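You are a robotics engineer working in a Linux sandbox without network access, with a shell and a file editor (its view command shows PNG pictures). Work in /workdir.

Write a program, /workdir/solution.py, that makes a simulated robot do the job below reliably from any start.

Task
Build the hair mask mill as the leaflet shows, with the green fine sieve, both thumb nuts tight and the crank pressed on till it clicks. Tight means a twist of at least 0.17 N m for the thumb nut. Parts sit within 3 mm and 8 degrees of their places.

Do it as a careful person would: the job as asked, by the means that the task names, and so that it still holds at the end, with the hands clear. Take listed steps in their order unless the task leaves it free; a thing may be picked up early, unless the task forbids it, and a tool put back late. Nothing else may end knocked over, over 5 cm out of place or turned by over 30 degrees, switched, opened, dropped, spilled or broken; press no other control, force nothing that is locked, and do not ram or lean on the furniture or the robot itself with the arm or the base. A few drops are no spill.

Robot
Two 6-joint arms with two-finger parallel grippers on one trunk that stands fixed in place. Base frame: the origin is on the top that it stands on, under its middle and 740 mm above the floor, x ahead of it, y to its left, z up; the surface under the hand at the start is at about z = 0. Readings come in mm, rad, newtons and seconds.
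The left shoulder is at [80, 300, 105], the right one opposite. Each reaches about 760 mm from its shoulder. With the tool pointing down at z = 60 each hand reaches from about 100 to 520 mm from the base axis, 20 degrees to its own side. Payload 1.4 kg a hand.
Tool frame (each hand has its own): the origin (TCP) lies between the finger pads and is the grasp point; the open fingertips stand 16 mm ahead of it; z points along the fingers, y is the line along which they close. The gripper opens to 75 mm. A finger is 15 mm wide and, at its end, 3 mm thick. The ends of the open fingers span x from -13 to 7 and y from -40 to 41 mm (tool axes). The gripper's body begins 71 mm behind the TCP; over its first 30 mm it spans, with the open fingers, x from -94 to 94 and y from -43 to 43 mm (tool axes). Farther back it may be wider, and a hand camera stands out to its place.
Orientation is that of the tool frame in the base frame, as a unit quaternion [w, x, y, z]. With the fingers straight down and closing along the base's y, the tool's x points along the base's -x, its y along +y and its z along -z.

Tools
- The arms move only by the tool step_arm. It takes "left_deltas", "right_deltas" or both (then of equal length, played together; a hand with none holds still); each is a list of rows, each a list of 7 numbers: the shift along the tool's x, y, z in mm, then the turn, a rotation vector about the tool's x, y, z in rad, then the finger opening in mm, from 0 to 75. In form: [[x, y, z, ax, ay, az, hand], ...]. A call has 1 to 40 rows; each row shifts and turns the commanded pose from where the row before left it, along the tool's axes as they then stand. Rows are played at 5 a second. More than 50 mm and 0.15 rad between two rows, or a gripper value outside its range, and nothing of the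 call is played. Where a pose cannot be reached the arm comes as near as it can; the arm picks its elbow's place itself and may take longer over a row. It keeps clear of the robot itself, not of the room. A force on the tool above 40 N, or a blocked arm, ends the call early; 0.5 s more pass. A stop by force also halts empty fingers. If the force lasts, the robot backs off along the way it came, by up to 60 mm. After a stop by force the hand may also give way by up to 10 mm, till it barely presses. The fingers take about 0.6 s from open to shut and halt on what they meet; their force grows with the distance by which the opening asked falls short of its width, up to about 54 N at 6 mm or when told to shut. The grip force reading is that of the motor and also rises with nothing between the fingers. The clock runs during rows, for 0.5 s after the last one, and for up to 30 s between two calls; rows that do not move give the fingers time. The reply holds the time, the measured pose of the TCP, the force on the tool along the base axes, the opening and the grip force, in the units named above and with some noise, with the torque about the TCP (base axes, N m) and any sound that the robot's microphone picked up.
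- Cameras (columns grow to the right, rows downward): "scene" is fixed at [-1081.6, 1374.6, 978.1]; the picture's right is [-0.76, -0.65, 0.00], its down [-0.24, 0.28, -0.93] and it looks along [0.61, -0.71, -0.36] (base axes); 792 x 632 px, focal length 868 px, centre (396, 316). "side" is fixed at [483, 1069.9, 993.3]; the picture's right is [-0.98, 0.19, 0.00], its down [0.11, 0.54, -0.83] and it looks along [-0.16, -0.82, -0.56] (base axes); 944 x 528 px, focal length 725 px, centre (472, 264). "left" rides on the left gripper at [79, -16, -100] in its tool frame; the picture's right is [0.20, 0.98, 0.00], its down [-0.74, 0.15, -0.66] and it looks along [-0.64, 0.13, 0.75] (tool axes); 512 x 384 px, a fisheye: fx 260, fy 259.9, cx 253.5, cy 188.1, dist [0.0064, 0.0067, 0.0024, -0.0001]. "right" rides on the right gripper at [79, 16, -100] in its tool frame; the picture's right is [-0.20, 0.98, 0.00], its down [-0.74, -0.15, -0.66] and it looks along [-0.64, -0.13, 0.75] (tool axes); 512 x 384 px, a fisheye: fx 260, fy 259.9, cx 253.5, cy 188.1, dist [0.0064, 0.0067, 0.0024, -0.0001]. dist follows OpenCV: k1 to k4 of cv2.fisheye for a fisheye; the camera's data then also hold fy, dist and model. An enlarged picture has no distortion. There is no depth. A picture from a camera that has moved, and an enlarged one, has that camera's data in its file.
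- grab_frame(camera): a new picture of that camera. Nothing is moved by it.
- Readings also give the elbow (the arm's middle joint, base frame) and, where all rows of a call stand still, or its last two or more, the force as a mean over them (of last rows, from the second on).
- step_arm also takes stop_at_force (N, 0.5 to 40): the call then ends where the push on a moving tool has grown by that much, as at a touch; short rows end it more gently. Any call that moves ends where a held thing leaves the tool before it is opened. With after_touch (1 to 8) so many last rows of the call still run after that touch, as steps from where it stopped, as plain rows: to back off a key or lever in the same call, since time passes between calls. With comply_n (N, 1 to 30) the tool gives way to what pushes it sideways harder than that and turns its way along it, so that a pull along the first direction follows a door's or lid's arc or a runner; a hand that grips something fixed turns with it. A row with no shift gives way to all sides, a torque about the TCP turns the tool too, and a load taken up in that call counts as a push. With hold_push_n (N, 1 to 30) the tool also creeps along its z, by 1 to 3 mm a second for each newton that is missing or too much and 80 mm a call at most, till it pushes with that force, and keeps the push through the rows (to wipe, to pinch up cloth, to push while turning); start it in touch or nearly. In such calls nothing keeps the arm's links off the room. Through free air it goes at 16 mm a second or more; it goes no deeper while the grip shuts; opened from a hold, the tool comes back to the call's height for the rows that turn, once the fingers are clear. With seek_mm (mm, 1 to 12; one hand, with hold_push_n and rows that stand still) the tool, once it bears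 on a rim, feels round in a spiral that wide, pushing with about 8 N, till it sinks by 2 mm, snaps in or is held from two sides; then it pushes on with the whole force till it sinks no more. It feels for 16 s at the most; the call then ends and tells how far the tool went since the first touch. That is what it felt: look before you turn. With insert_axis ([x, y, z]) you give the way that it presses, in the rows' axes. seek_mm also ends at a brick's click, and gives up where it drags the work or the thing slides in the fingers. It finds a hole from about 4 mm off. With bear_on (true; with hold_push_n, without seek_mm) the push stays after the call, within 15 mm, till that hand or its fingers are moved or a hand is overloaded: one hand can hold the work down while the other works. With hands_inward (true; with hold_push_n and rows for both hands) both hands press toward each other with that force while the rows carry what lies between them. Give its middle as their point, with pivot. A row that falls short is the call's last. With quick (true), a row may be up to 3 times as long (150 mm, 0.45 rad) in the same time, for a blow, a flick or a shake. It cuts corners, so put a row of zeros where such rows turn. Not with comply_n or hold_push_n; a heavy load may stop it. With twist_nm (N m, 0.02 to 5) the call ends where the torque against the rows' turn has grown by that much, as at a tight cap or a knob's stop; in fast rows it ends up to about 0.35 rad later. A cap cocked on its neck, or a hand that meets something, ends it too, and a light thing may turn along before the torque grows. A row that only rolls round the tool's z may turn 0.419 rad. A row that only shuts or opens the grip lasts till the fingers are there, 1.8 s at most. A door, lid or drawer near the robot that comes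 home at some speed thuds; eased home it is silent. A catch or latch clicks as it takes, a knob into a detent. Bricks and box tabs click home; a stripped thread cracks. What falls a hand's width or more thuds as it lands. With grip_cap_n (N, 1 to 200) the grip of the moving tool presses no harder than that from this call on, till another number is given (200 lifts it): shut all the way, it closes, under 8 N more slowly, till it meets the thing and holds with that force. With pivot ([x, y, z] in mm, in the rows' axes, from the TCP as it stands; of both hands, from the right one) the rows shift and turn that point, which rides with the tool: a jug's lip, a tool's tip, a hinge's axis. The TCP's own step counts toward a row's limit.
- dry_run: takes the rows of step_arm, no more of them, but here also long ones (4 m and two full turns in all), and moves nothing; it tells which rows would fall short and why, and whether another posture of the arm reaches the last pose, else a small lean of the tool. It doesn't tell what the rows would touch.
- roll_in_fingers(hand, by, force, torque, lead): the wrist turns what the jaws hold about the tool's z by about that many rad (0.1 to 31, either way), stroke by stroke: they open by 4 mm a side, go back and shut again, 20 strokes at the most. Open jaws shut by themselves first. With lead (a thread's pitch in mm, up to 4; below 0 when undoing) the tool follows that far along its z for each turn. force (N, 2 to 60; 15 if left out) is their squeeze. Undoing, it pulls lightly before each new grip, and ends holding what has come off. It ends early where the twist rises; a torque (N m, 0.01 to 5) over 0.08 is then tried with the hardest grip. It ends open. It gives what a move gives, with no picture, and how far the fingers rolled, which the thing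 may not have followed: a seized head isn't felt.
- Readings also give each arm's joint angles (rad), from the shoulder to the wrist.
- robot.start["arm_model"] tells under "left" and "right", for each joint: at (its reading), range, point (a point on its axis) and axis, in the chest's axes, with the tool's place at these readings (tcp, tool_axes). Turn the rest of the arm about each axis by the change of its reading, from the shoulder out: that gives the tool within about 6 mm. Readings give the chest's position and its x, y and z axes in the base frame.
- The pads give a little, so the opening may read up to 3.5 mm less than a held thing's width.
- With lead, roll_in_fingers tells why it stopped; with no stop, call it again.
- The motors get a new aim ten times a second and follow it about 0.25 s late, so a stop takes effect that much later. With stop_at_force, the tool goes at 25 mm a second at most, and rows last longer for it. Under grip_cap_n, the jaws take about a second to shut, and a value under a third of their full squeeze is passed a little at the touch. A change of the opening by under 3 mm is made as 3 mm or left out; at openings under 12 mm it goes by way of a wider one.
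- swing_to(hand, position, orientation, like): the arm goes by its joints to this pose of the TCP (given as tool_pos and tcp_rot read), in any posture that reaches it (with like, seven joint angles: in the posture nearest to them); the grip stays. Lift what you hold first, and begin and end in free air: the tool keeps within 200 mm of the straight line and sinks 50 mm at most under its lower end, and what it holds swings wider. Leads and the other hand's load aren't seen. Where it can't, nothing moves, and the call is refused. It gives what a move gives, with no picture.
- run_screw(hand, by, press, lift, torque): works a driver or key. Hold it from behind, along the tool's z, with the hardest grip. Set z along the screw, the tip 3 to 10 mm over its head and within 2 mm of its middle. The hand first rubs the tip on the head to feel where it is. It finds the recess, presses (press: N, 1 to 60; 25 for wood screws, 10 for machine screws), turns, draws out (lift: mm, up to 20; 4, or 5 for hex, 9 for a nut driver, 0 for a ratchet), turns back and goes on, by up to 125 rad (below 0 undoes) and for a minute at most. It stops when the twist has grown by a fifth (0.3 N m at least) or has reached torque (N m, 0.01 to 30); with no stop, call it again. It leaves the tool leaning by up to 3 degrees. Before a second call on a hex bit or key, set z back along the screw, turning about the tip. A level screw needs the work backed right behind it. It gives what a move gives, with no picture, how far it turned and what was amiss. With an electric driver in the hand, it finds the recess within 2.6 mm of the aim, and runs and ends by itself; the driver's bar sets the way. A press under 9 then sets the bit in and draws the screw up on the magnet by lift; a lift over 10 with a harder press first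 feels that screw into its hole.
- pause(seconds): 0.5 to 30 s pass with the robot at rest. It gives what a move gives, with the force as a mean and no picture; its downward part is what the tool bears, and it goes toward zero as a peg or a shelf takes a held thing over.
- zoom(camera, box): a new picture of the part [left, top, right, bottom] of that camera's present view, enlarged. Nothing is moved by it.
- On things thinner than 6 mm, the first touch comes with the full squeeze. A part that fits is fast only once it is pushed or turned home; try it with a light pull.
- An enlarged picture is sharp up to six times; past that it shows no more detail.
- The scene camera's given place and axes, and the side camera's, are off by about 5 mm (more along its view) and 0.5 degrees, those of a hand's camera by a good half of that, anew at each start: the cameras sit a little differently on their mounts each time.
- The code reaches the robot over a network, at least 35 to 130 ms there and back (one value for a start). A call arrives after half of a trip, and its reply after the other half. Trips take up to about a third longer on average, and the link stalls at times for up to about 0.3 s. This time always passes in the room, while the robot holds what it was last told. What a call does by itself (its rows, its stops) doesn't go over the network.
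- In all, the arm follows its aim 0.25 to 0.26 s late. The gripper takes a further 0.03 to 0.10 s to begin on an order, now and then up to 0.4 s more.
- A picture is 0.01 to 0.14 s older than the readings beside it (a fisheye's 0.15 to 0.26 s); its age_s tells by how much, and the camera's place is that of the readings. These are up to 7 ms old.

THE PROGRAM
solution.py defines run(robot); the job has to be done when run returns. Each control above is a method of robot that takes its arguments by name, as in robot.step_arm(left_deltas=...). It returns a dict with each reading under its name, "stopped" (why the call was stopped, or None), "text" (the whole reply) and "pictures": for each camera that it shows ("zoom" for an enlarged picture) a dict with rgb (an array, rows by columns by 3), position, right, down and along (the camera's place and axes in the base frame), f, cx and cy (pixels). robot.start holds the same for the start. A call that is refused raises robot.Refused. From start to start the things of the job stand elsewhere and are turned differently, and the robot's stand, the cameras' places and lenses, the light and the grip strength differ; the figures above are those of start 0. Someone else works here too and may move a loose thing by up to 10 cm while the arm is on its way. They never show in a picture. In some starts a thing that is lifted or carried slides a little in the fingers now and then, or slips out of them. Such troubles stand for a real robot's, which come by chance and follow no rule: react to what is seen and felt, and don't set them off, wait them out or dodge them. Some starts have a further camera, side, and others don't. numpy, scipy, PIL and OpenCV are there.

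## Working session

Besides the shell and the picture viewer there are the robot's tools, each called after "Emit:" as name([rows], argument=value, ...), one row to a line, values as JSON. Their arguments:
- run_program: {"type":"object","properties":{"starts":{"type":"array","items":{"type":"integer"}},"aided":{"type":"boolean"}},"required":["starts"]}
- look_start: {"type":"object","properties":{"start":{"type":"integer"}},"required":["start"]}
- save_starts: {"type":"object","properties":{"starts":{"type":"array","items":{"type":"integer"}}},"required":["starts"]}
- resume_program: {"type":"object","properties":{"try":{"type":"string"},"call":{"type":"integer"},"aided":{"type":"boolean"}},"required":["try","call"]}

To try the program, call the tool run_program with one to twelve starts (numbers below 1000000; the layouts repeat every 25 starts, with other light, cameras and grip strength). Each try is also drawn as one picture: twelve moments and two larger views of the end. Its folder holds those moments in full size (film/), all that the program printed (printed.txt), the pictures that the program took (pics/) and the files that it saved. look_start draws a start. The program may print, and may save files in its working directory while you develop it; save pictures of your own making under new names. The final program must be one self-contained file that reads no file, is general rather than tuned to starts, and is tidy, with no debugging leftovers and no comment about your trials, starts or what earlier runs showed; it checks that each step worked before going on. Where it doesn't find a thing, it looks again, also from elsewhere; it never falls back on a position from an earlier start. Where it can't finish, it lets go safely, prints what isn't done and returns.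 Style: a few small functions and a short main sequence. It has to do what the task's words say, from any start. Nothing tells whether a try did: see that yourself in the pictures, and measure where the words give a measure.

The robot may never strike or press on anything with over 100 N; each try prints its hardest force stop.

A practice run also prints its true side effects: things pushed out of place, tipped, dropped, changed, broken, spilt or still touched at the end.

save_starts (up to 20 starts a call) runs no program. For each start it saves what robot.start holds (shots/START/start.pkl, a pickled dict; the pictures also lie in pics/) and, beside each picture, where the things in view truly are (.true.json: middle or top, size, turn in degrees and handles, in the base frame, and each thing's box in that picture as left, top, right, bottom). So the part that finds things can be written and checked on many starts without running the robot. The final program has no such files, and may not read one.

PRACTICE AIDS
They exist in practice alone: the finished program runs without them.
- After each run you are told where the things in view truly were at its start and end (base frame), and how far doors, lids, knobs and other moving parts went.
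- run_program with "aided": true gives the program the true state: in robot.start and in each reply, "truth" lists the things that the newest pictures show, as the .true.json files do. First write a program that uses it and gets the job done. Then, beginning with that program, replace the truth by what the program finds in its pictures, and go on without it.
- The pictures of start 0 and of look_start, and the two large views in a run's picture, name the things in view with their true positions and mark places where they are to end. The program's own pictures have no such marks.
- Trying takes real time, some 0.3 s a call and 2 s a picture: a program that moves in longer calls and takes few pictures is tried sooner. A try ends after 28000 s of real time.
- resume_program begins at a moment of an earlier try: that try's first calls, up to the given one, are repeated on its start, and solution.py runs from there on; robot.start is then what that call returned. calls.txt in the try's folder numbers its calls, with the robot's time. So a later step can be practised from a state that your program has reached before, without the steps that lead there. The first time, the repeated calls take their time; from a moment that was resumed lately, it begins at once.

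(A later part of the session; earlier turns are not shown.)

```bash
cd /workdir && ls && wc -l src/*.py && cat src/1_geometry.py src/2_shapes.py
```

```text
__pycache__
an1.py
base.py
c2.pkl
c2.py
c3.py
c_finger.py
c_parts.py
cal.py
calib.py
col.py
dev.py
geo.py
harness.py
kin.py
lay.py
mont.py
o1.py
o2.py
o3.py
o4.py
o5.py
o6.py
off.py
p1.py
pics
runs
shots
solution.py
src
standfits.pkl
start0
sv11.pkl
sv12.pkl
sv14.pkl
sv21.pkl
sv22.pkl
sv3.pkl
sv5.pkl
sv9.pkl
svy.py
svy2.py
t1.py
t2.py
t3.py
t4.py
t5.py
vis.py
  185 src/1_geometry.py
   90 src/2_shapes.py
  132 src/3_camera.py
   43 src/4_filter.py
  157 src/5_arm.py
  196 src/6_scene.py
  137 src/7_planning.py
  940 total
"""Build the hair mask mill with two soft arms, guided by the hand cameras.

Lengths are in mm and angles in rad. A pose is a 4 x 4 matrix.
"""
import functools
import itertools
from dataclasses import dataclass, field

import cv2
import numpy as np
from scipy.linalg import block_diag
from scipy.ndimage import binary_erosion
from scipy.spatial import ConvexHull, cKDTree
from scipy.spatial.transform import Rotation

DEG = np.pi / 180
norm = np.linalg.norm


class Trouble(Exception):
    """A step did not work out."""


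# ---------------------------------------------------------------- poses

def shift(x=0.0, y=0.0, z=0.0):
    T = np.eye(4)
    T[:3, 3] = x, y, z
    return T


def turn(axis, angle):
    i, j = {"x": (1, 2), "y": (2, 0), "z": (0, 1)}[axis]
    T = np.eye(4)
    T[i, i] = T[j, j] = np.cos(angle)
    T[j, i] = np.sin(angle)
    T[i, j] = -T[j, i]
    return T


def twist(v):
    """The pose of a shift and a rotation vector."""
    T = shift(*v[:3])
    T[:3, :3] = cv2.Rodrigues(np.array(v[3:], float))[0]
    return T


def untwist(T):
    return np.r_[T[:3, 3], Rotation.from_matrix(T[:3, :3]).as_rotvec()]


def inv(T):
    out = np.eye(4)
    out[:3, :3] = T[:3, :3].T
    out[:3, 3] = -T[:3, 3] @ T[:3, :3]
    return out


def apply(T, points):
    return np.asarray(points, float) @ T[:3, :3].T + T[:3, 3]


def unit(v):
    return v / (norm(v, axis=-1, keepdims=True) + 1e-12)


def slopes(function, x, step=1e-5):
    """The Jacobian of a function at x."""
    y = function(x)
    return np.stack([(function(x + d) - y) / step for d in np.eye(len(x)) * step], -1)


# ---------------------------------------------------------------- shapes
# An edge sample is a row: point, tangent, the normals of its two faces, and whether it is a crease.

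class Lathe:
    """A profile of (r, z) corners swept round a point or round a core rectangle."""

    def __init__(self, profile, at=np.eye(4), core=(0, 0), hole=False):
        self.profile, self.core = np.array(profile, float), np.array(core, float)
        self.at, self.hole = at, hole
        self.low = self.profile[:, 1].min()
        cells = np.round((self.profile - [0, self.low]) * 10 + [0, 1]).astype(np.int32)
        self.section = cv2.fillPoly(np.zeros(cells.max(0)[::-1] + 2, np.uint8), [cells], 1)

    def holds(self, points):
        X = apply(inv(self.at), points)
        r = norm(np.maximum(abs(X[:, :2]) - self.core, 0), axis=1)
        rows, columns = self.section.shape
        return self.section[np.clip((X[:, 2] - self.low) * 10 + 1.5, 0, rows - 1).astype(int),
                            np.minimum(r * 10 + .5, columns - 1).astype(int)] > 0

    def ring(self, angles):
        out = np.c_[np.cos(angles), np.sin(angles), 0 * angles]
        return np.sign(out) * [*self.core, 0], out

    def edges(self):
        up, rows = np.array([0, 0, 1.]), []
        runs = np.roll(self.profile, -1, 0) - self.profile
        faces = unit(runs[:, ::-1] * [1, -1])

        def normal(k, out):
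            return out * faces[k, 0] + up * faces[k, 1]

        for k, ((r, z), (dr, dz)) in enumerate(zip(self.profile, runs)):
            if r > 0:
                centre, out = self.ring(midpoints(4 * np.clip(int(r * .8), 1, 16)) * 2 * np.pi)
                for axis, sign in itertools.product((0, 1), (1, -1)):
                    along = np.outer(midpoints(self.core[axis]) * 2 - 1, np.eye(3)[axis] * self.core[axis])
                    side = np.eye(3)[1 - axis] * sign
                    centre = np.r_[centre, along + side * self.core[1 - axis]]
                    out = np.r_[out, along * 0 + side]
                rows.append(np.c_[centre + out * r + up * z, np.cross(up, out), normal(k - 1, out),
                                  normal(k, out), np.full(len(out), faces[k - 1] @ faces[k] < .75)])
            if abs(faces[k, 0]) > .3 and 2 * r + dr > 0:
                angles = midpoints(48) * 2 * np.pi
                centre, out = self.ring(angles)
                before, after = (normal(k, self.ring(angles + d)[1]) for d in (-np.pi / 48, np.pi / 48))
                for t in midpoints(np.hypot(dr, dz) / 2):
                    rows.append(np.c_[centre + out * (r + t * dr) + up * (z + t * dz),
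                                      unit(out * dr + up * dz), before, after, np.zeros(48)])
        E, R = np.concatenate(rows), self.at[:3, :3]
        N = -R if self.hole else R
        return np.c_[apply(self.at, E[:, :3]), E[:, 3:6] @ R.T, E[:, 6:9] @ N.T, E[:, 9:12] @ N.T, E[:, 12]]


class Block:
    """The convex hull of some corners."""
    hole = False

    def __init__(self, corners):
        self.hull = ConvexHull(corners)

    def holds(self, points):
        planes = self.hull.equations
        return (points @ planes[:, :3].T + planes[:, 3] < 0).all(1)

    def edges(self):
        hull, rows = self.hull, []
        for f, g in ((f, g) for f, others in enumerate(hull.neighbors) for g in others if f < g):
            m, n = hull.equations[[f, g], :3]
            if m @ n < .97:
                a, b = hull.points[np.intersect1d(hull.simplices[f], hull.simplices[g])]
                rows += [np.r_[a + t * (b - a), unit(b - a), m, n, m @ n < .75] for t in midpoints(norm(b - a) / 2)]
        return np.array(rows)


class Shape:
    """Solids and holes, laid over one another in turn."""

    def __init__(self, tinted, *others):
        self.solids = [*tinted, *others]
        self.edges = np.concatenate([solid.edges() for solid in self.solids])
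        patch = np.concatenate([solid.edges()[:, :3] for solid in tinted])
        self.patch = patch[ConvexHull(patch).vertices]
        self.points = self.edges[:, :3]
        self.low, self.high = self.points.min(0), self.points.max(0)
        self.middle = self.points.mean(0)
        self.radius = norm(self.points - self.middle, axis=1).max()

    def holds(self, points):
        near = ((points > self.low - .5) & (points < self.high + .5)).all(-1)
        X = points[near]
        inside = np.zeros(len(X), bool)
        for solid in self.solids:
            inside = inside & ~solid.holds(X) if solid.hole else inside | solid.holds(X)
        near[near] = inside
        return near


def midpoints(count):
    count = int(np.ceil(count))
    return (np.arange(count) + .5) / max(count, 1)


def tube(outer, z0, z1, inner=0):
    return [(inner, z0), (outer, z0), (outer, z1), (inner, z1)]


def pin(r, z0, z1, chamfer):
    return [(0, z0), (r, z0), (r, z1 - chamfer), (r - chamfer, z1), (0, z1)]


def box(xs, ys, zs):
    return list(itertools.product(xs, ys, zs))
# ---------------------------------------------------------------- the kit and the gripper
# A part's origin is the middle of its underside. The first solids of a shape have the part's own colour.

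POST_X, STUD_TOP, FINGERTIP = 60, 140, 15
POST = [(0, 14.5), (6.95, 14.5), (6.95, 112.2), *pin(2.93, 112.2, STUD_TOP, 1)[1:]]
STAND = Shape([Lathe([(0, 3.5), (18.2, 3.5), (18.2, 13.3), (17, 14.5), (0, 14.5)], core=(61.5, 27.4))],
              Lathe(tube(29.9, 14.5, 19.3, 27.4)), Lathe(POST, shift(-POST_X)), Lathe(POST, shift(POST_X)))
CUP = Shape([Lathe([(0, 0), (25, 0), (29, 58), (26.85, 58), (23, 3), (0, 3)])])
HOPPER = Shape([Lathe([(21.9, 0), (30, 0), (30, 16), (45, 46), (41.8, 46), (26.9, 16), (26.9, 3), (21.9, 3)]),
                *(Block(box((43 * s, 72 * s), (-11, 11), (38, 46))) for s in (1, -1))],
               *(Lathe(tube(3.63, 38, 46), shift(x), hole=True) for x in (-POST_X, POST_X)))
SIEVE = Shape([Lathe(tube(26, 0, 3, 23.5)), Lathe(pin(3.8, 3, 26, 1.35))], Lathe(tube(23.5, 0, 2.7)))
PADDLE = Shape([Lathe(tube(7.7, 0, 35)), Lathe(pin(4.45, 35, 72, 1.3)),
                *(Block(apply(turn("z", a * DEG) @ shift(z=5.8) @ turn("x", 53 * DEG),
                              box((6, 22.5), (-6.1, 6.1), (-1.25, 1.25)))) for a in (0, 120, 240))])
BAR = Shape([Block(box((-73, 73), (-12, 12), (0, 10)))],
            *(Lathe(tube(r, 0, 10), shift(x), hole=True) for x, r in ((-POST_X, 3.6), (0, 5.5), (POST_X, 3.6))))
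NUT = Shape([Lathe([(3.5, 0), (7, 0), (7, 3), (11.2, 3), (11.2, 13), (10.7, 14), (3.5, 14)])])
RING = Shape([Lathe([(5.5, 0), (10.25, 0), (10.25, 8.4), (9.65, 9), (6.3, 9), (5.5, 8.2)])])
CRANK = Shape([Block([(x + r * np.cos(a), s * (9.4 - r + r * np.sin(a)), z) for s in (1, -1) for z in (0, 13.8)
                      for x, r, first in ((37, 9, 0), (-6.8, 3.2, 90))
                      for a in np.linspace(first, first + 90, 5) * DEG])],
              Lathe([(0, 14.8), (7.55, 14.8), (10.1, 19.8), (10.1, 33), (7.55, 38), (0, 38)], shift(36.2)))
BODY = Shape([Block(box((-92, 10), (-50, 50), (-95, -58)))])


def finger_blocks(side, opening):
    tip, knee, root = (box((back, 7), side * (opening / 2 + np.array(thickness)), [z]) for back, thickness, z in
                       ((-5.7, (.25, 2.9), FINGERTIP), (-25.8, (.25, 7.5), -11.6), (-71, (4.7, 25), -54.1)))
    return [Block(tip + knee), Block(knee + root)]


@functools.cache
def fingers(opening):
    return Shape(finger_blocks(1, opening) + finger_blocks(-1, opening))


@dataclass(eq=False)
class Grip:
    """The tool's pose in a part's frame, the width it holds, the width it opens to and how awkward it is."""
    tool: np.ndarray
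    width: float
    opening: float
    cost: float


def grips(x, low, width, headings, cost=0., leans=(0, 10, 20, 30, -15)):
    """Grips from above with the fingertips down to a height; the tool leans about the line it closes along."""
    return [Grip(shift(x, 0, low + 4 * np.cos(lean) + 6 * abs(np.sin(lean))) @ turn("z", heading * DEG)
                 @ turn("y", np.pi - lean) @ shift(z=4 - FINGERTIP), width, min(width + 18, 75), cost + 2 * lean ** 2)
            for heading in headings for lean in np.array(leans) * DEG]


UPRIGHT = (np.eye(4),)


@dataclass(eq=False)
class Kind:
    """A sort of part: how it looks, how it is held and where it goes on the stand."""
    name: str
    shape: Shape
    tint: callable          # about 1 for its colour, from a pixel's warmth, rosiness and lightness
    folds: int              # how many turns about its z look the same; 0 if all do
    grips: list = ()
    seats: list = ()        # its places in the stand's frame
    onto: str = "stand"     # the part that guides it in
    mouths: tuple = ()      # the heights above its seat at which it has to be lined up
    rests: tuple = UPRIGHT  # the ways it may lie on the table


THUMB_NUT = Kind("thumb nut", NUT, lambda warm, rosy, light: warm / .8, 0, grips(0, 3, 22.4, [0]),
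                 [shift(-POST_X, 0, 130), shift(POST_X, 0, 130)], "stand", (10,))
KIT = [
    Kind("stand", STAND, lambda warm, rosy, light: -warm / 1.25, 2),
    Kind("cup", CUP, lambda warm, rosy, light: rosy / .9, 0, grips(0, 45, 57.5, [0]), [shift(z=14.5)], "stand", (4.8,)),
    Kind("hopper", HOPPER, lambda warm, rosy, light: (.3 - warm) / .42 * (light > -.9) * (warm > -.9), 2,
         grips(-62, 36, 22, [0]) + grips(-62, 36, 22, [180], 3), [shift(z=74)], "stand", (28,)),
    Kind("fine sieve", SIEVE, lambda warm, rosy, light: -rosy / .4, 0, grips(0, 12, 7.6, [0]),
         [shift(z=77)], "hopper", (13,)),
    Kind("paddle", PADDLE, lambda warm, rosy, light: -light / .9, 3, grips(0, 21, 15.4, range(0, 120, 15)),
         [shift(z=80) @ turn("z", -90 * DEG)], "fine sieve", (23,)),
    Kind("bridge bar", BAR, lambda warm, rosy, light: warm / .9, 2, grips(0, 1.8, 24, [0]),
         [shift(z=120)], "paddle", (32, 20)),
    THUMB_NUT,
    THUMB_NUT,
    Kind("spacer ring", RING, lambda warm, rosy, light: -warm / 1.1 * (rosy < .4), 0, grips(0, 1.8, 20.5, [0]),
         [shift(z=130)], "paddle", (22,)),
    Kind("crank", CRANK, lambda warm, rosy, light: -rosy / .9, 1, grips(2, 2.5, 18.8, [0, 180]),
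         [shift(z=139)], "paddle", (13,), (*UPRIGHT, *(shift(z=9.7) @ turn("x", s * 90 * DEG) for s in (1, -1)))),
]
```

```bash
cd /workdir && cat src/3_camera.py src/4_filter.py src/5_arm.py
```

```text
# ---------------------------------------------------------------- pictures

COMPASS = np.c_[np.cos(midpoints(16) * 2 * np.pi), np.sin(midpoints(16) * 2 * np.pi)]


class Picture:
    """A plain (fisheye) or enlarged (pinhole) picture of a hand camera."""

    def __init__(self, data, arm):
        self.rgb, self.arm, self.q, self.width = data["rgb"], arm, arm.q, arm.width
        self.size = np.array(self.rgb.shape[1::-1])
        self.focal = np.array([data["f"], data.get("fy", data["f"])])
        self.centre = np.array([data["cx"], data["cy"]]) - .5
        self.lens = np.r_[data["dist"][::-1], 1] if "dist" in data else None

    def project(self, X):
        if self.lens is None:
            scale = 1 / np.maximum(X[..., 2], 1e-3)
        else:
            r = np.hypot(X[..., 0], X[..., 1]) + 1e-9
            angle = np.arctan2(r, X[..., 2])
            scale = angle * np.polyval(self.lens, angle ** 2) / r
        return X[..., :2] * scale[..., None] * self.focal + self.centre

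    def ray(self, pixel):
        x = (pixel - self.centre) / self.focal
        if self.lens is None:
            return unit(np.r_[x, 1])
        angle = norm(x)
        for _ in range(6):
            angle = norm(x) / np.polyval(self.lens, angle ** 2)
        return np.r_[unit(x) * np.sin(angle), np.cos(angle)]

    def shows(self, X, border=4):
        u = self.project(X)
        return (u > border).all(-1) & (u < self.size - border).all(-1) & (X[..., 2] > .5 * norm(X, axis=-1))

    def smooth(self):
        """The picture with less grain and stronger colours."""
        image = cv2.GaussianBlur(self.rgb.astype(np.float32), (0, 0), 1.0)
        return 2 * image - image.mean(2, keepdims=True)

    def colours(self):
        """How warm, how rosy and how light each pixel is; all are 0 for the table's wood."""
        red, green, blue = np.log(cv2.GaussianBlur(self.rgb / self.arm.wood, (0, 0), .7) + .04).transpose(2, 0, 1)
        return 1.3 * red + green - 2.3 * blue, 2.3 * red - 3.6 * green + 1.3 * blue, (red + green + blue) / 3

    def wood(self, least):
        """Where the table shows. Glare makes it look less warm, nearly like the walls."""
        warm, rosy, light = self.colours
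        return (cv2.GaussianBlur(warm, (0, 0), 1.5) > least) & (warm < .65) & (abs(rosy) < .3) & (light > -.8)

    def edge_peaks(self, pixels, normals, reach):
        """Strength (0 to 1) and place of the edges that cross each normal."""
        steps, image = np.arange(-reach - 2, reach + 3.), self.smooth
        line = pixels[:, None] + normals[:, None] * steps[:, None]
        beside = (normals[:, ::-1] * [1, -1])[:, None]
        a, b, c = (cv2.remap(image, (line + k * beside).astype(np.float32), None, cv2.INTER_LINEAR,
                             borderMode=cv2.BORDER_REPLICATE) for k in (-1.5, 0, 1.5))
        colour, askew = (a + b + c) / 3, norm(c - a, axis=2)[:, 2:-2] / 3
        slope = norm(colour[:, 2:] - colour[:, :-2], axis=2) / 2
        a, b, c = slope[:, :-2], slope[:, 1:-1], slope[:, 2:]
        peak = (b > a) & (b >= c) & (askew < .6 * b)
        faint = .05 * (colour[:, 2:-2].mean(2) + 25)
        return peak * b ** 2 / (b ** 2 + faint ** 2), steps[2:-2] + peak * .5 * (a - c) / np.minimum(a - 2 * b + c, -1e-9)


def visible_edges(shape, T, screens):
    """The edge samples that a camera at the origin sees of a shape at T, past the (shape, pose) screens."""
    E = shape.edges
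    sight = unit(inv(T)[:3, 3] - E[:, :3])
    a, b = (sight * E[:, 6:9]).sum(1), (sight * E[:, 9:12]).sum(1)
    facing = (a * b <= 0) | ((E[:, 12] > 0) & (a > 0) & (b > 0))
    E, sight = E[facing], sight[facing]
    steps = np.r_[.7, 1.3, np.arange(2, 20.), np.arange(20, 80, 1.7), np.linspace(80, norm(apply(T, shape.middle)), 40)]
    rays = (E[:, :3] + .3 * unit(E[:, 6:9] + E[:, 9:12]))[:, None] + sight[:, None] * steps[:, None]
    hidden = shape.holds(rays).any(1)
    for screen, pose in screens:
        hidden[~hidden] = screen.holds(apply(inv(pose) @ T, rays[~hidden])).any(1)
    return E[~hidden]


class Outline:
    """The edges found in one picture near those of a shape."""

    def __init__(self, picture, edges, T, reach):
        self.picture, self.points = picture, edges[:, :3]
        X = apply(T, self.points)
        self.pixels = picture.project(X)
        along = picture.project(X + edges[:, 3:6] @ T[:3, :3].T * .1) - self.pixels
        self.normals = unit(along[:, ::-1] * [1, -1])
        self.scale = picture.focal[0] / norm(X, axis=1)
        self.strength, self.place = picture.edge_peaks(self.pixels, self.normals, int(2 * reach * self.scale.max()) + 3)

    def offsets(self, T):
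        return ((self.picture.project(apply(T, self.points)) - self.pixels) * self.normals).sum(1)

    def match(self, T, reach):
        """For each sample: how well it lies on an edge, the miss in pixels, and the miss's weight."""
        spread = np.maximum(.6 * reach * self.scale, .9)
        miss = self.place - self.offsets(T)[:, None]
        merit = self.strength * np.exp(-.5 * (miss / spread[:, None]) ** 2)
        best = np.arange(len(miss)), merit.argmax(1)
        return merit[best], miss[best], merit[best] / np.maximum(spread, .25 * self.scale) ** 2 / max(4, len(miss) / 30)


@dataclass
class Fit:
    """A pose, how well it lies on the edges (0 to 1), and their hold on it and their pull."""
    pose: np.ndarray
    score: float = 0.
    information: np.ndarray = None
    pull: np.ndarray = None


def fit_edges(pictures, shape, T, prior, stiffness, screens, reach):
    """Refine a shape's pose T in the camera's frame; a spring ties it to the prior pose."""
    for span in (reach, reach / 2, min(reach / 3, .8), .5):
        edges = visible_edges(shape, T, screens)
        shown = [(picture, edges[picture.shows(apply(T, edges[:, :3]))]) for picture in pictures]
        outlines = [Outline(picture, part, T, span) for picture, part in shown if len(part) > 5]
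        if not outlines:
            return Fit(T)
        J = np.concatenate([slopes(lambda v: o.offsets(T @ twist(v)), np.zeros(6)) for o in outlines])
        for k in range(5):
            merit, miss, weight = np.concatenate([o.match(T, span * .85 ** k) for o in outlines], axis=1)
            information = J.T @ (J * weight[:, None])
            pull = J.T @ (weight * miss) - stiffness @ untwist(inv(prior) @ T)
            T = T @ twist(np.linalg.solve(stiffness + information, pull))
    return Fit(T, merit.mean(), information, stiffness @ untwist(inv(prior) @ T))
# ---------------------------------------------------------------- estimation

def spread(*sigmas):
    """Standard deviations of a pose, given in mm and degrees."""
    return np.array(sigmas) * [1, 1, 1, DEG, DEG, DEG]


class Filter:
    """A Kalman filter over corrections x to the arms' readings and to the poses of the parts."""

    def __init__(self):
        self.x, self.P = np.zeros(0), np.zeros((0, 0))

    def add(self, sigmas):
        self.x, self.P = np.r_[self.x, 0 * sigmas], block_diag(self.P, np.diag(sigmas ** 2))
        return np.arange(len(self.x))[-len(sigmas):]

    def loosen(self, slots, sigmas):
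        self.P[slots, slots] += sigmas ** 2

    def fade(self, slots, keep, sigmas):
        """Keep a share of what is known and draw the rest anew."""
        self.x[slots] *= keep
        self.P[slots] *= keep
        self.P[:, slots] *= keep
        self.loosen(slots, sigmas * np.sqrt(1 - keep ** 2))

    def predict(self, model, slots, x):
        """A pose that depends on some slots of x, and its Jacobian."""
        T, pick = model(x), np.eye(len(x))[slots]
        return T, slopes(lambda v: untwist(inv(T) @ model(x + v @ pick)), np.zeros(len(slots))) @ pick

    def update(self, model, slots, fit, noise):
        """Take in what the edges in a picture say about a pose."""
        x = self.x
        for _ in range(3):
            T, J = self.predict(model, slots, x)
            gain = self.P @ J.T @ np.linalg.inv(np.eye(6) + fit.information @ (J @ self.P @ J.T + noise))
            x, last = self.x + gain @ (fit.pull - fit.information @ (untwist(inv(fit.pose) @ T) + J @ (self.x - x))), x
            if norm((J @ (x - last))[3:]) < .5 * DEG:
                break
        P = self.P - gain @ fit.information @ J @ self.P
        self.x, self.P = x, (P + P.T) / 2
# ---------------------------------------------------------------- arms
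# Joints: azimuth, shoulder, elbow, wrist pitch, wrist side and roll.

LIMITS = np.array([[-2.58, -1.536, .035, -1.536, -1.535, -2.059], [2.58, 2.059, 3.054, 1.536, 1.535, 2.059]])
FLANGE = turn("y", np.pi / 2) @ shift(44, 0, 166.3)
FRICTION = np.array([.42, 1.1, 1.05, .87, .8, .75]) * DEG
DOWN = turn("y", np.pi)
JOINT_ERROR = np.array([2, 2, 2, 3, 2, 2]) * DEG
JOINT_PLAY = np.array([.15, .2, .2, .2, .15, .15]) * DEG
BASE_ERROR = spread(15, 15, 5, .5, .5, 1)
MOUNT_ERROR = spread(1.8, 1.8, 3, .25, .25, .25)


def links(side, q):
    """The frames of the upper arm, the forearm, the wrist and the tool."""
    upper = shift(60, 300 * side, 105) @ turn("z", q[0]) @ shift(20) @ turn("y", q[1])
    fore = upper @ shift(z=264) @ turn("y", q[2] - np.pi / 2)
    wrist = fore @ shift(245, 0, 60) @ turn("y", q[3])
    return upper, fore, wrist, wrist @ shift(74) @ turn("z", q[4]) @ turn("x", q[5]) @ FLANGE


def joints(side, tool):
    """The joint angles that put the tool at a pose, or None."""
    flange = tool @ inv(FLANGE)
    x, y, z = flange[:3, 3] - [60, 300 * side, 105]
    azimuth = np.arctan2(y, x)
    M = turn("z", -azimuth) @ flange
    pitch = np.arctan2(-M[2, 0], M[0, 0])
    r, z = np.hypot(x, y) - 20 - 74 * np.cos(pitch), z + 74 * np.sin(pitch)
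    forearm = np.hypot(245, 60)
    cosine = (r * r + z * z - 264 ** 2 - forearm ** 2) / (2 * 264 * forearm)
    if abs(cosine) > 1:
        return None
    bend = np.arccos(cosine)
    shoulder = np.arctan2(r, z) - np.arctan2(forearm * np.sin(bend), 264 + forearm * cosine)
    elbow = bend + np.arctan2(60, 245)
    return np.array([azimuth, shoulder, elbow, pitch - shoulder - elbow + np.pi / 2,
                     np.arcsin(np.clip(M[1, 0], -1, 1)), np.arctan2(-M[1, 2], M[1, 1])])


def leeway(q):
    """How far the joints are from their nearest limit."""
    return -1. if q is None else min((q - LIMITS[0]).min(), (LIMITS[1] - q).min())


def between(a, b, step):
    """Evenly spaced joint angles after a, up to b."""
    count = max(1, int(np.ceil(norm(b - a) / step)))
    return [a + (b - a) * k / count for k in range(1, count + 1)]


class Arm:
    """One arm as its motors see it, with a joint servo that works against the friction."""

    def __init__(self, robot, name, side, belief):
        self.robot, self.name, self.side, self.belief = robot, name, side, belief
        self.errors = np.array([belief.add(e) for e in (JOINT_ERROR, JOINT_PLAY, BASE_ERROR, MOUNT_ERROR)])
        self.slots, self.seen_at = self.errors.ravel(), np.zeros(6)
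        self.lag = np.array([-FRICTION, FRICTION])
        self.read(robot.start)
        self.opening = min(self.width, 75.)
        start = robot.start["pictures"][name]
        camera = shift(*start["position"])
        camera[:3, :3] = Rotation.from_matrix(np.c_[start["right"], start["down"], start["along"]]).as_matrix()
        self.mount, self.lens = inv(self.tool(self.q)) @ camera, Picture(start, self)
        self.aim_at(self.q)

    def tool(self, q):
        """Where the motors believe the tool to be."""
        return links(self.side, q)[3]

    def base(self, x):
        return shift(60, 300 * self.side) @ twist(x[self.errors[2]]) @ shift(-60, -300 * self.side)

    def frames(self, x, q):
        """Where the links truly are at these readings."""
        return self.base(x) @ links(self.side, q + x[self.errors[0]] + x[self.errors[1]])

    def pose(self, x, q=None):
        return self.frames(x, self.q if q is None else q)[3]

    def camera(self, x, q=None):
        return self.pose(x, q) @ self.mount @ twist(x[self.errors[3]])

    def reading(self, tool):
        """The readings at which the tool truly has a pose, or None."""
        x = self.belief.x
        q = joints(self.side, inv(self.base(x)) @ tool)
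        return None if q is None else q - x[self.errors[0]] - x[self.errors[1]]

    def drift(self, q):
        """What is known of the joints' play fades as they move."""
        self.belief.fade(self.errors[1], np.exp(-np.sqrt(norm(q - self.seen_at)) * 1.5), JOINT_PLAY)
        self.seen_at = q

    def read(self, reply):
        """Take the joint angles from the readings; the tool's position is the finest of them."""
        T = shift(*reply[self.name + "_tool_pos"])
        T[:3, :3] = Rotation.from_quat(np.roll(reply[self.name + "_tcp_rot"], -1)).as_matrix()
        a = np.array(reply[self.name + "_joint angles"])[[0, 1, 3, 4, 5, 6]]
        q = (a - [0, 0, 0, 0, np.pi / 2, 0]) * [-self.side, 1, 1, 1, self.side, -self.side]
        weight = np.array([1, 1, 1, .01, .01, .01]) ** -1. * 10
        J = slopes(lambda v: untwist(inv(T) @ self.tool(v)) * weight, q)
        self.q = q - np.linalg.solve(J.T @ J + 1e6 * np.eye(6), J.T @ (untwist(inv(T) @ self.tool(q)) * weight))
        self.width, self.text = reply[self.name + "_gripper_width"], reply["text"]
        self.drift(self.q)

    def aim_at(self, q):
        """Give the motors an absolute aim close to where they are; rows only count from the last aim."""
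        self.aim = np.clip(q, LIMITS[0] + DEG, LIMITS[1] - DEG)
        T = self.tool(self.aim)
        self.read(self.robot.swing_to(hand=self.name, position=T[:3, 3].tolist(),
                                      orientation=np.roll(Rotation.from_matrix(T[:3, :3]).as_quat(), 1).tolist()))

    def send(self, aims, opening=None, **options):
        """Play joint aims, one to a row. Gives the reason if the call was stopped."""
        self.opening = self.opening if opening is None else float(np.clip(opening, 0, 75))
        rows = []
        for aim in np.clip(aims, LIMITS[0] + .2 * DEG, LIMITS[1] - .2 * DEG):
            row = untwist(inv(self.tool(self.aim)) @ self.tool(aim))
            for q in between(self.aim, aim, norm(aim - self.aim) / max(norm(row[:3]) / 45, norm(row[3:]) / .14, .5) + 1e-9):
                rows.append([*untwist(inv(self.tool(self.aim)) @ self.tool(q)).tolist(), self.opening])
                self.aim = q
        for k in range(0, len(rows), 40):
            reply = self.robot.step_arm(**{self.name + "_deltas": rows[k:k + 40]}, **options)
            self.read(reply)
            if reply["stopped"] or "out of reach" in reply["text"]:
                self.aim_at(self.q)
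                return reply["stopped"] or "out of reach"
        return None

    def lead(self, motion, least=.1 * DEG):
        """How far the aim has to be ahead of each joint for a motion; the middle of its play for none."""
        return np.where(motion > least, self.lag[1], np.where(motion < -least, self.lag[0], self.lag.mean(0)))

    def follow(self, corners, opening=None, speed=.13, learn=True, **options):
        """Move through a list of joint angles, ease off at the end, and learn how far each joint trails."""
        corners = np.array([self.q, *corners])
        marks = np.r_[0, np.cumsum(norm(np.diff(corners, axis=0), axis=1))]
        left = [0.]
        while left[-1] < marks[-1]:
            left.append(left[-1] + min(speed, .012 + .6 * left[-1]))
        path = np.array([np.interp(marks[-1] - np.array(left[::-1]), marks, column) for column in corners.T]).T
        heading, aims = np.zeros(6), []
        for k in range(1, len(path)):
            ahead = path[min(k + 2, len(path) - 1)] - path[k - 1]
            heading = np.where(abs(ahead) > .1 * DEG, ahead, heading)
            aims.append(path[k] + self.lead(heading))
        stopped = self.send(aims + aims[-1:], opening, **options)
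        if learn and not stopped:
            short = np.clip(path[-1] - self.q, -.5 * DEG, .5 * DEG) * (heading != 0)
            self.lag += np.where([heading < 0, heading > 0], .5, .2) * short
        return stopped

    def picture(self, box=None):
        reply = self.robot.zoom(camera=self.name, box=box) if box else self.robot.grab_frame(camera=self.name)
        return Picture(reply["pictures"]["zoom" if box else self.name], self)
```

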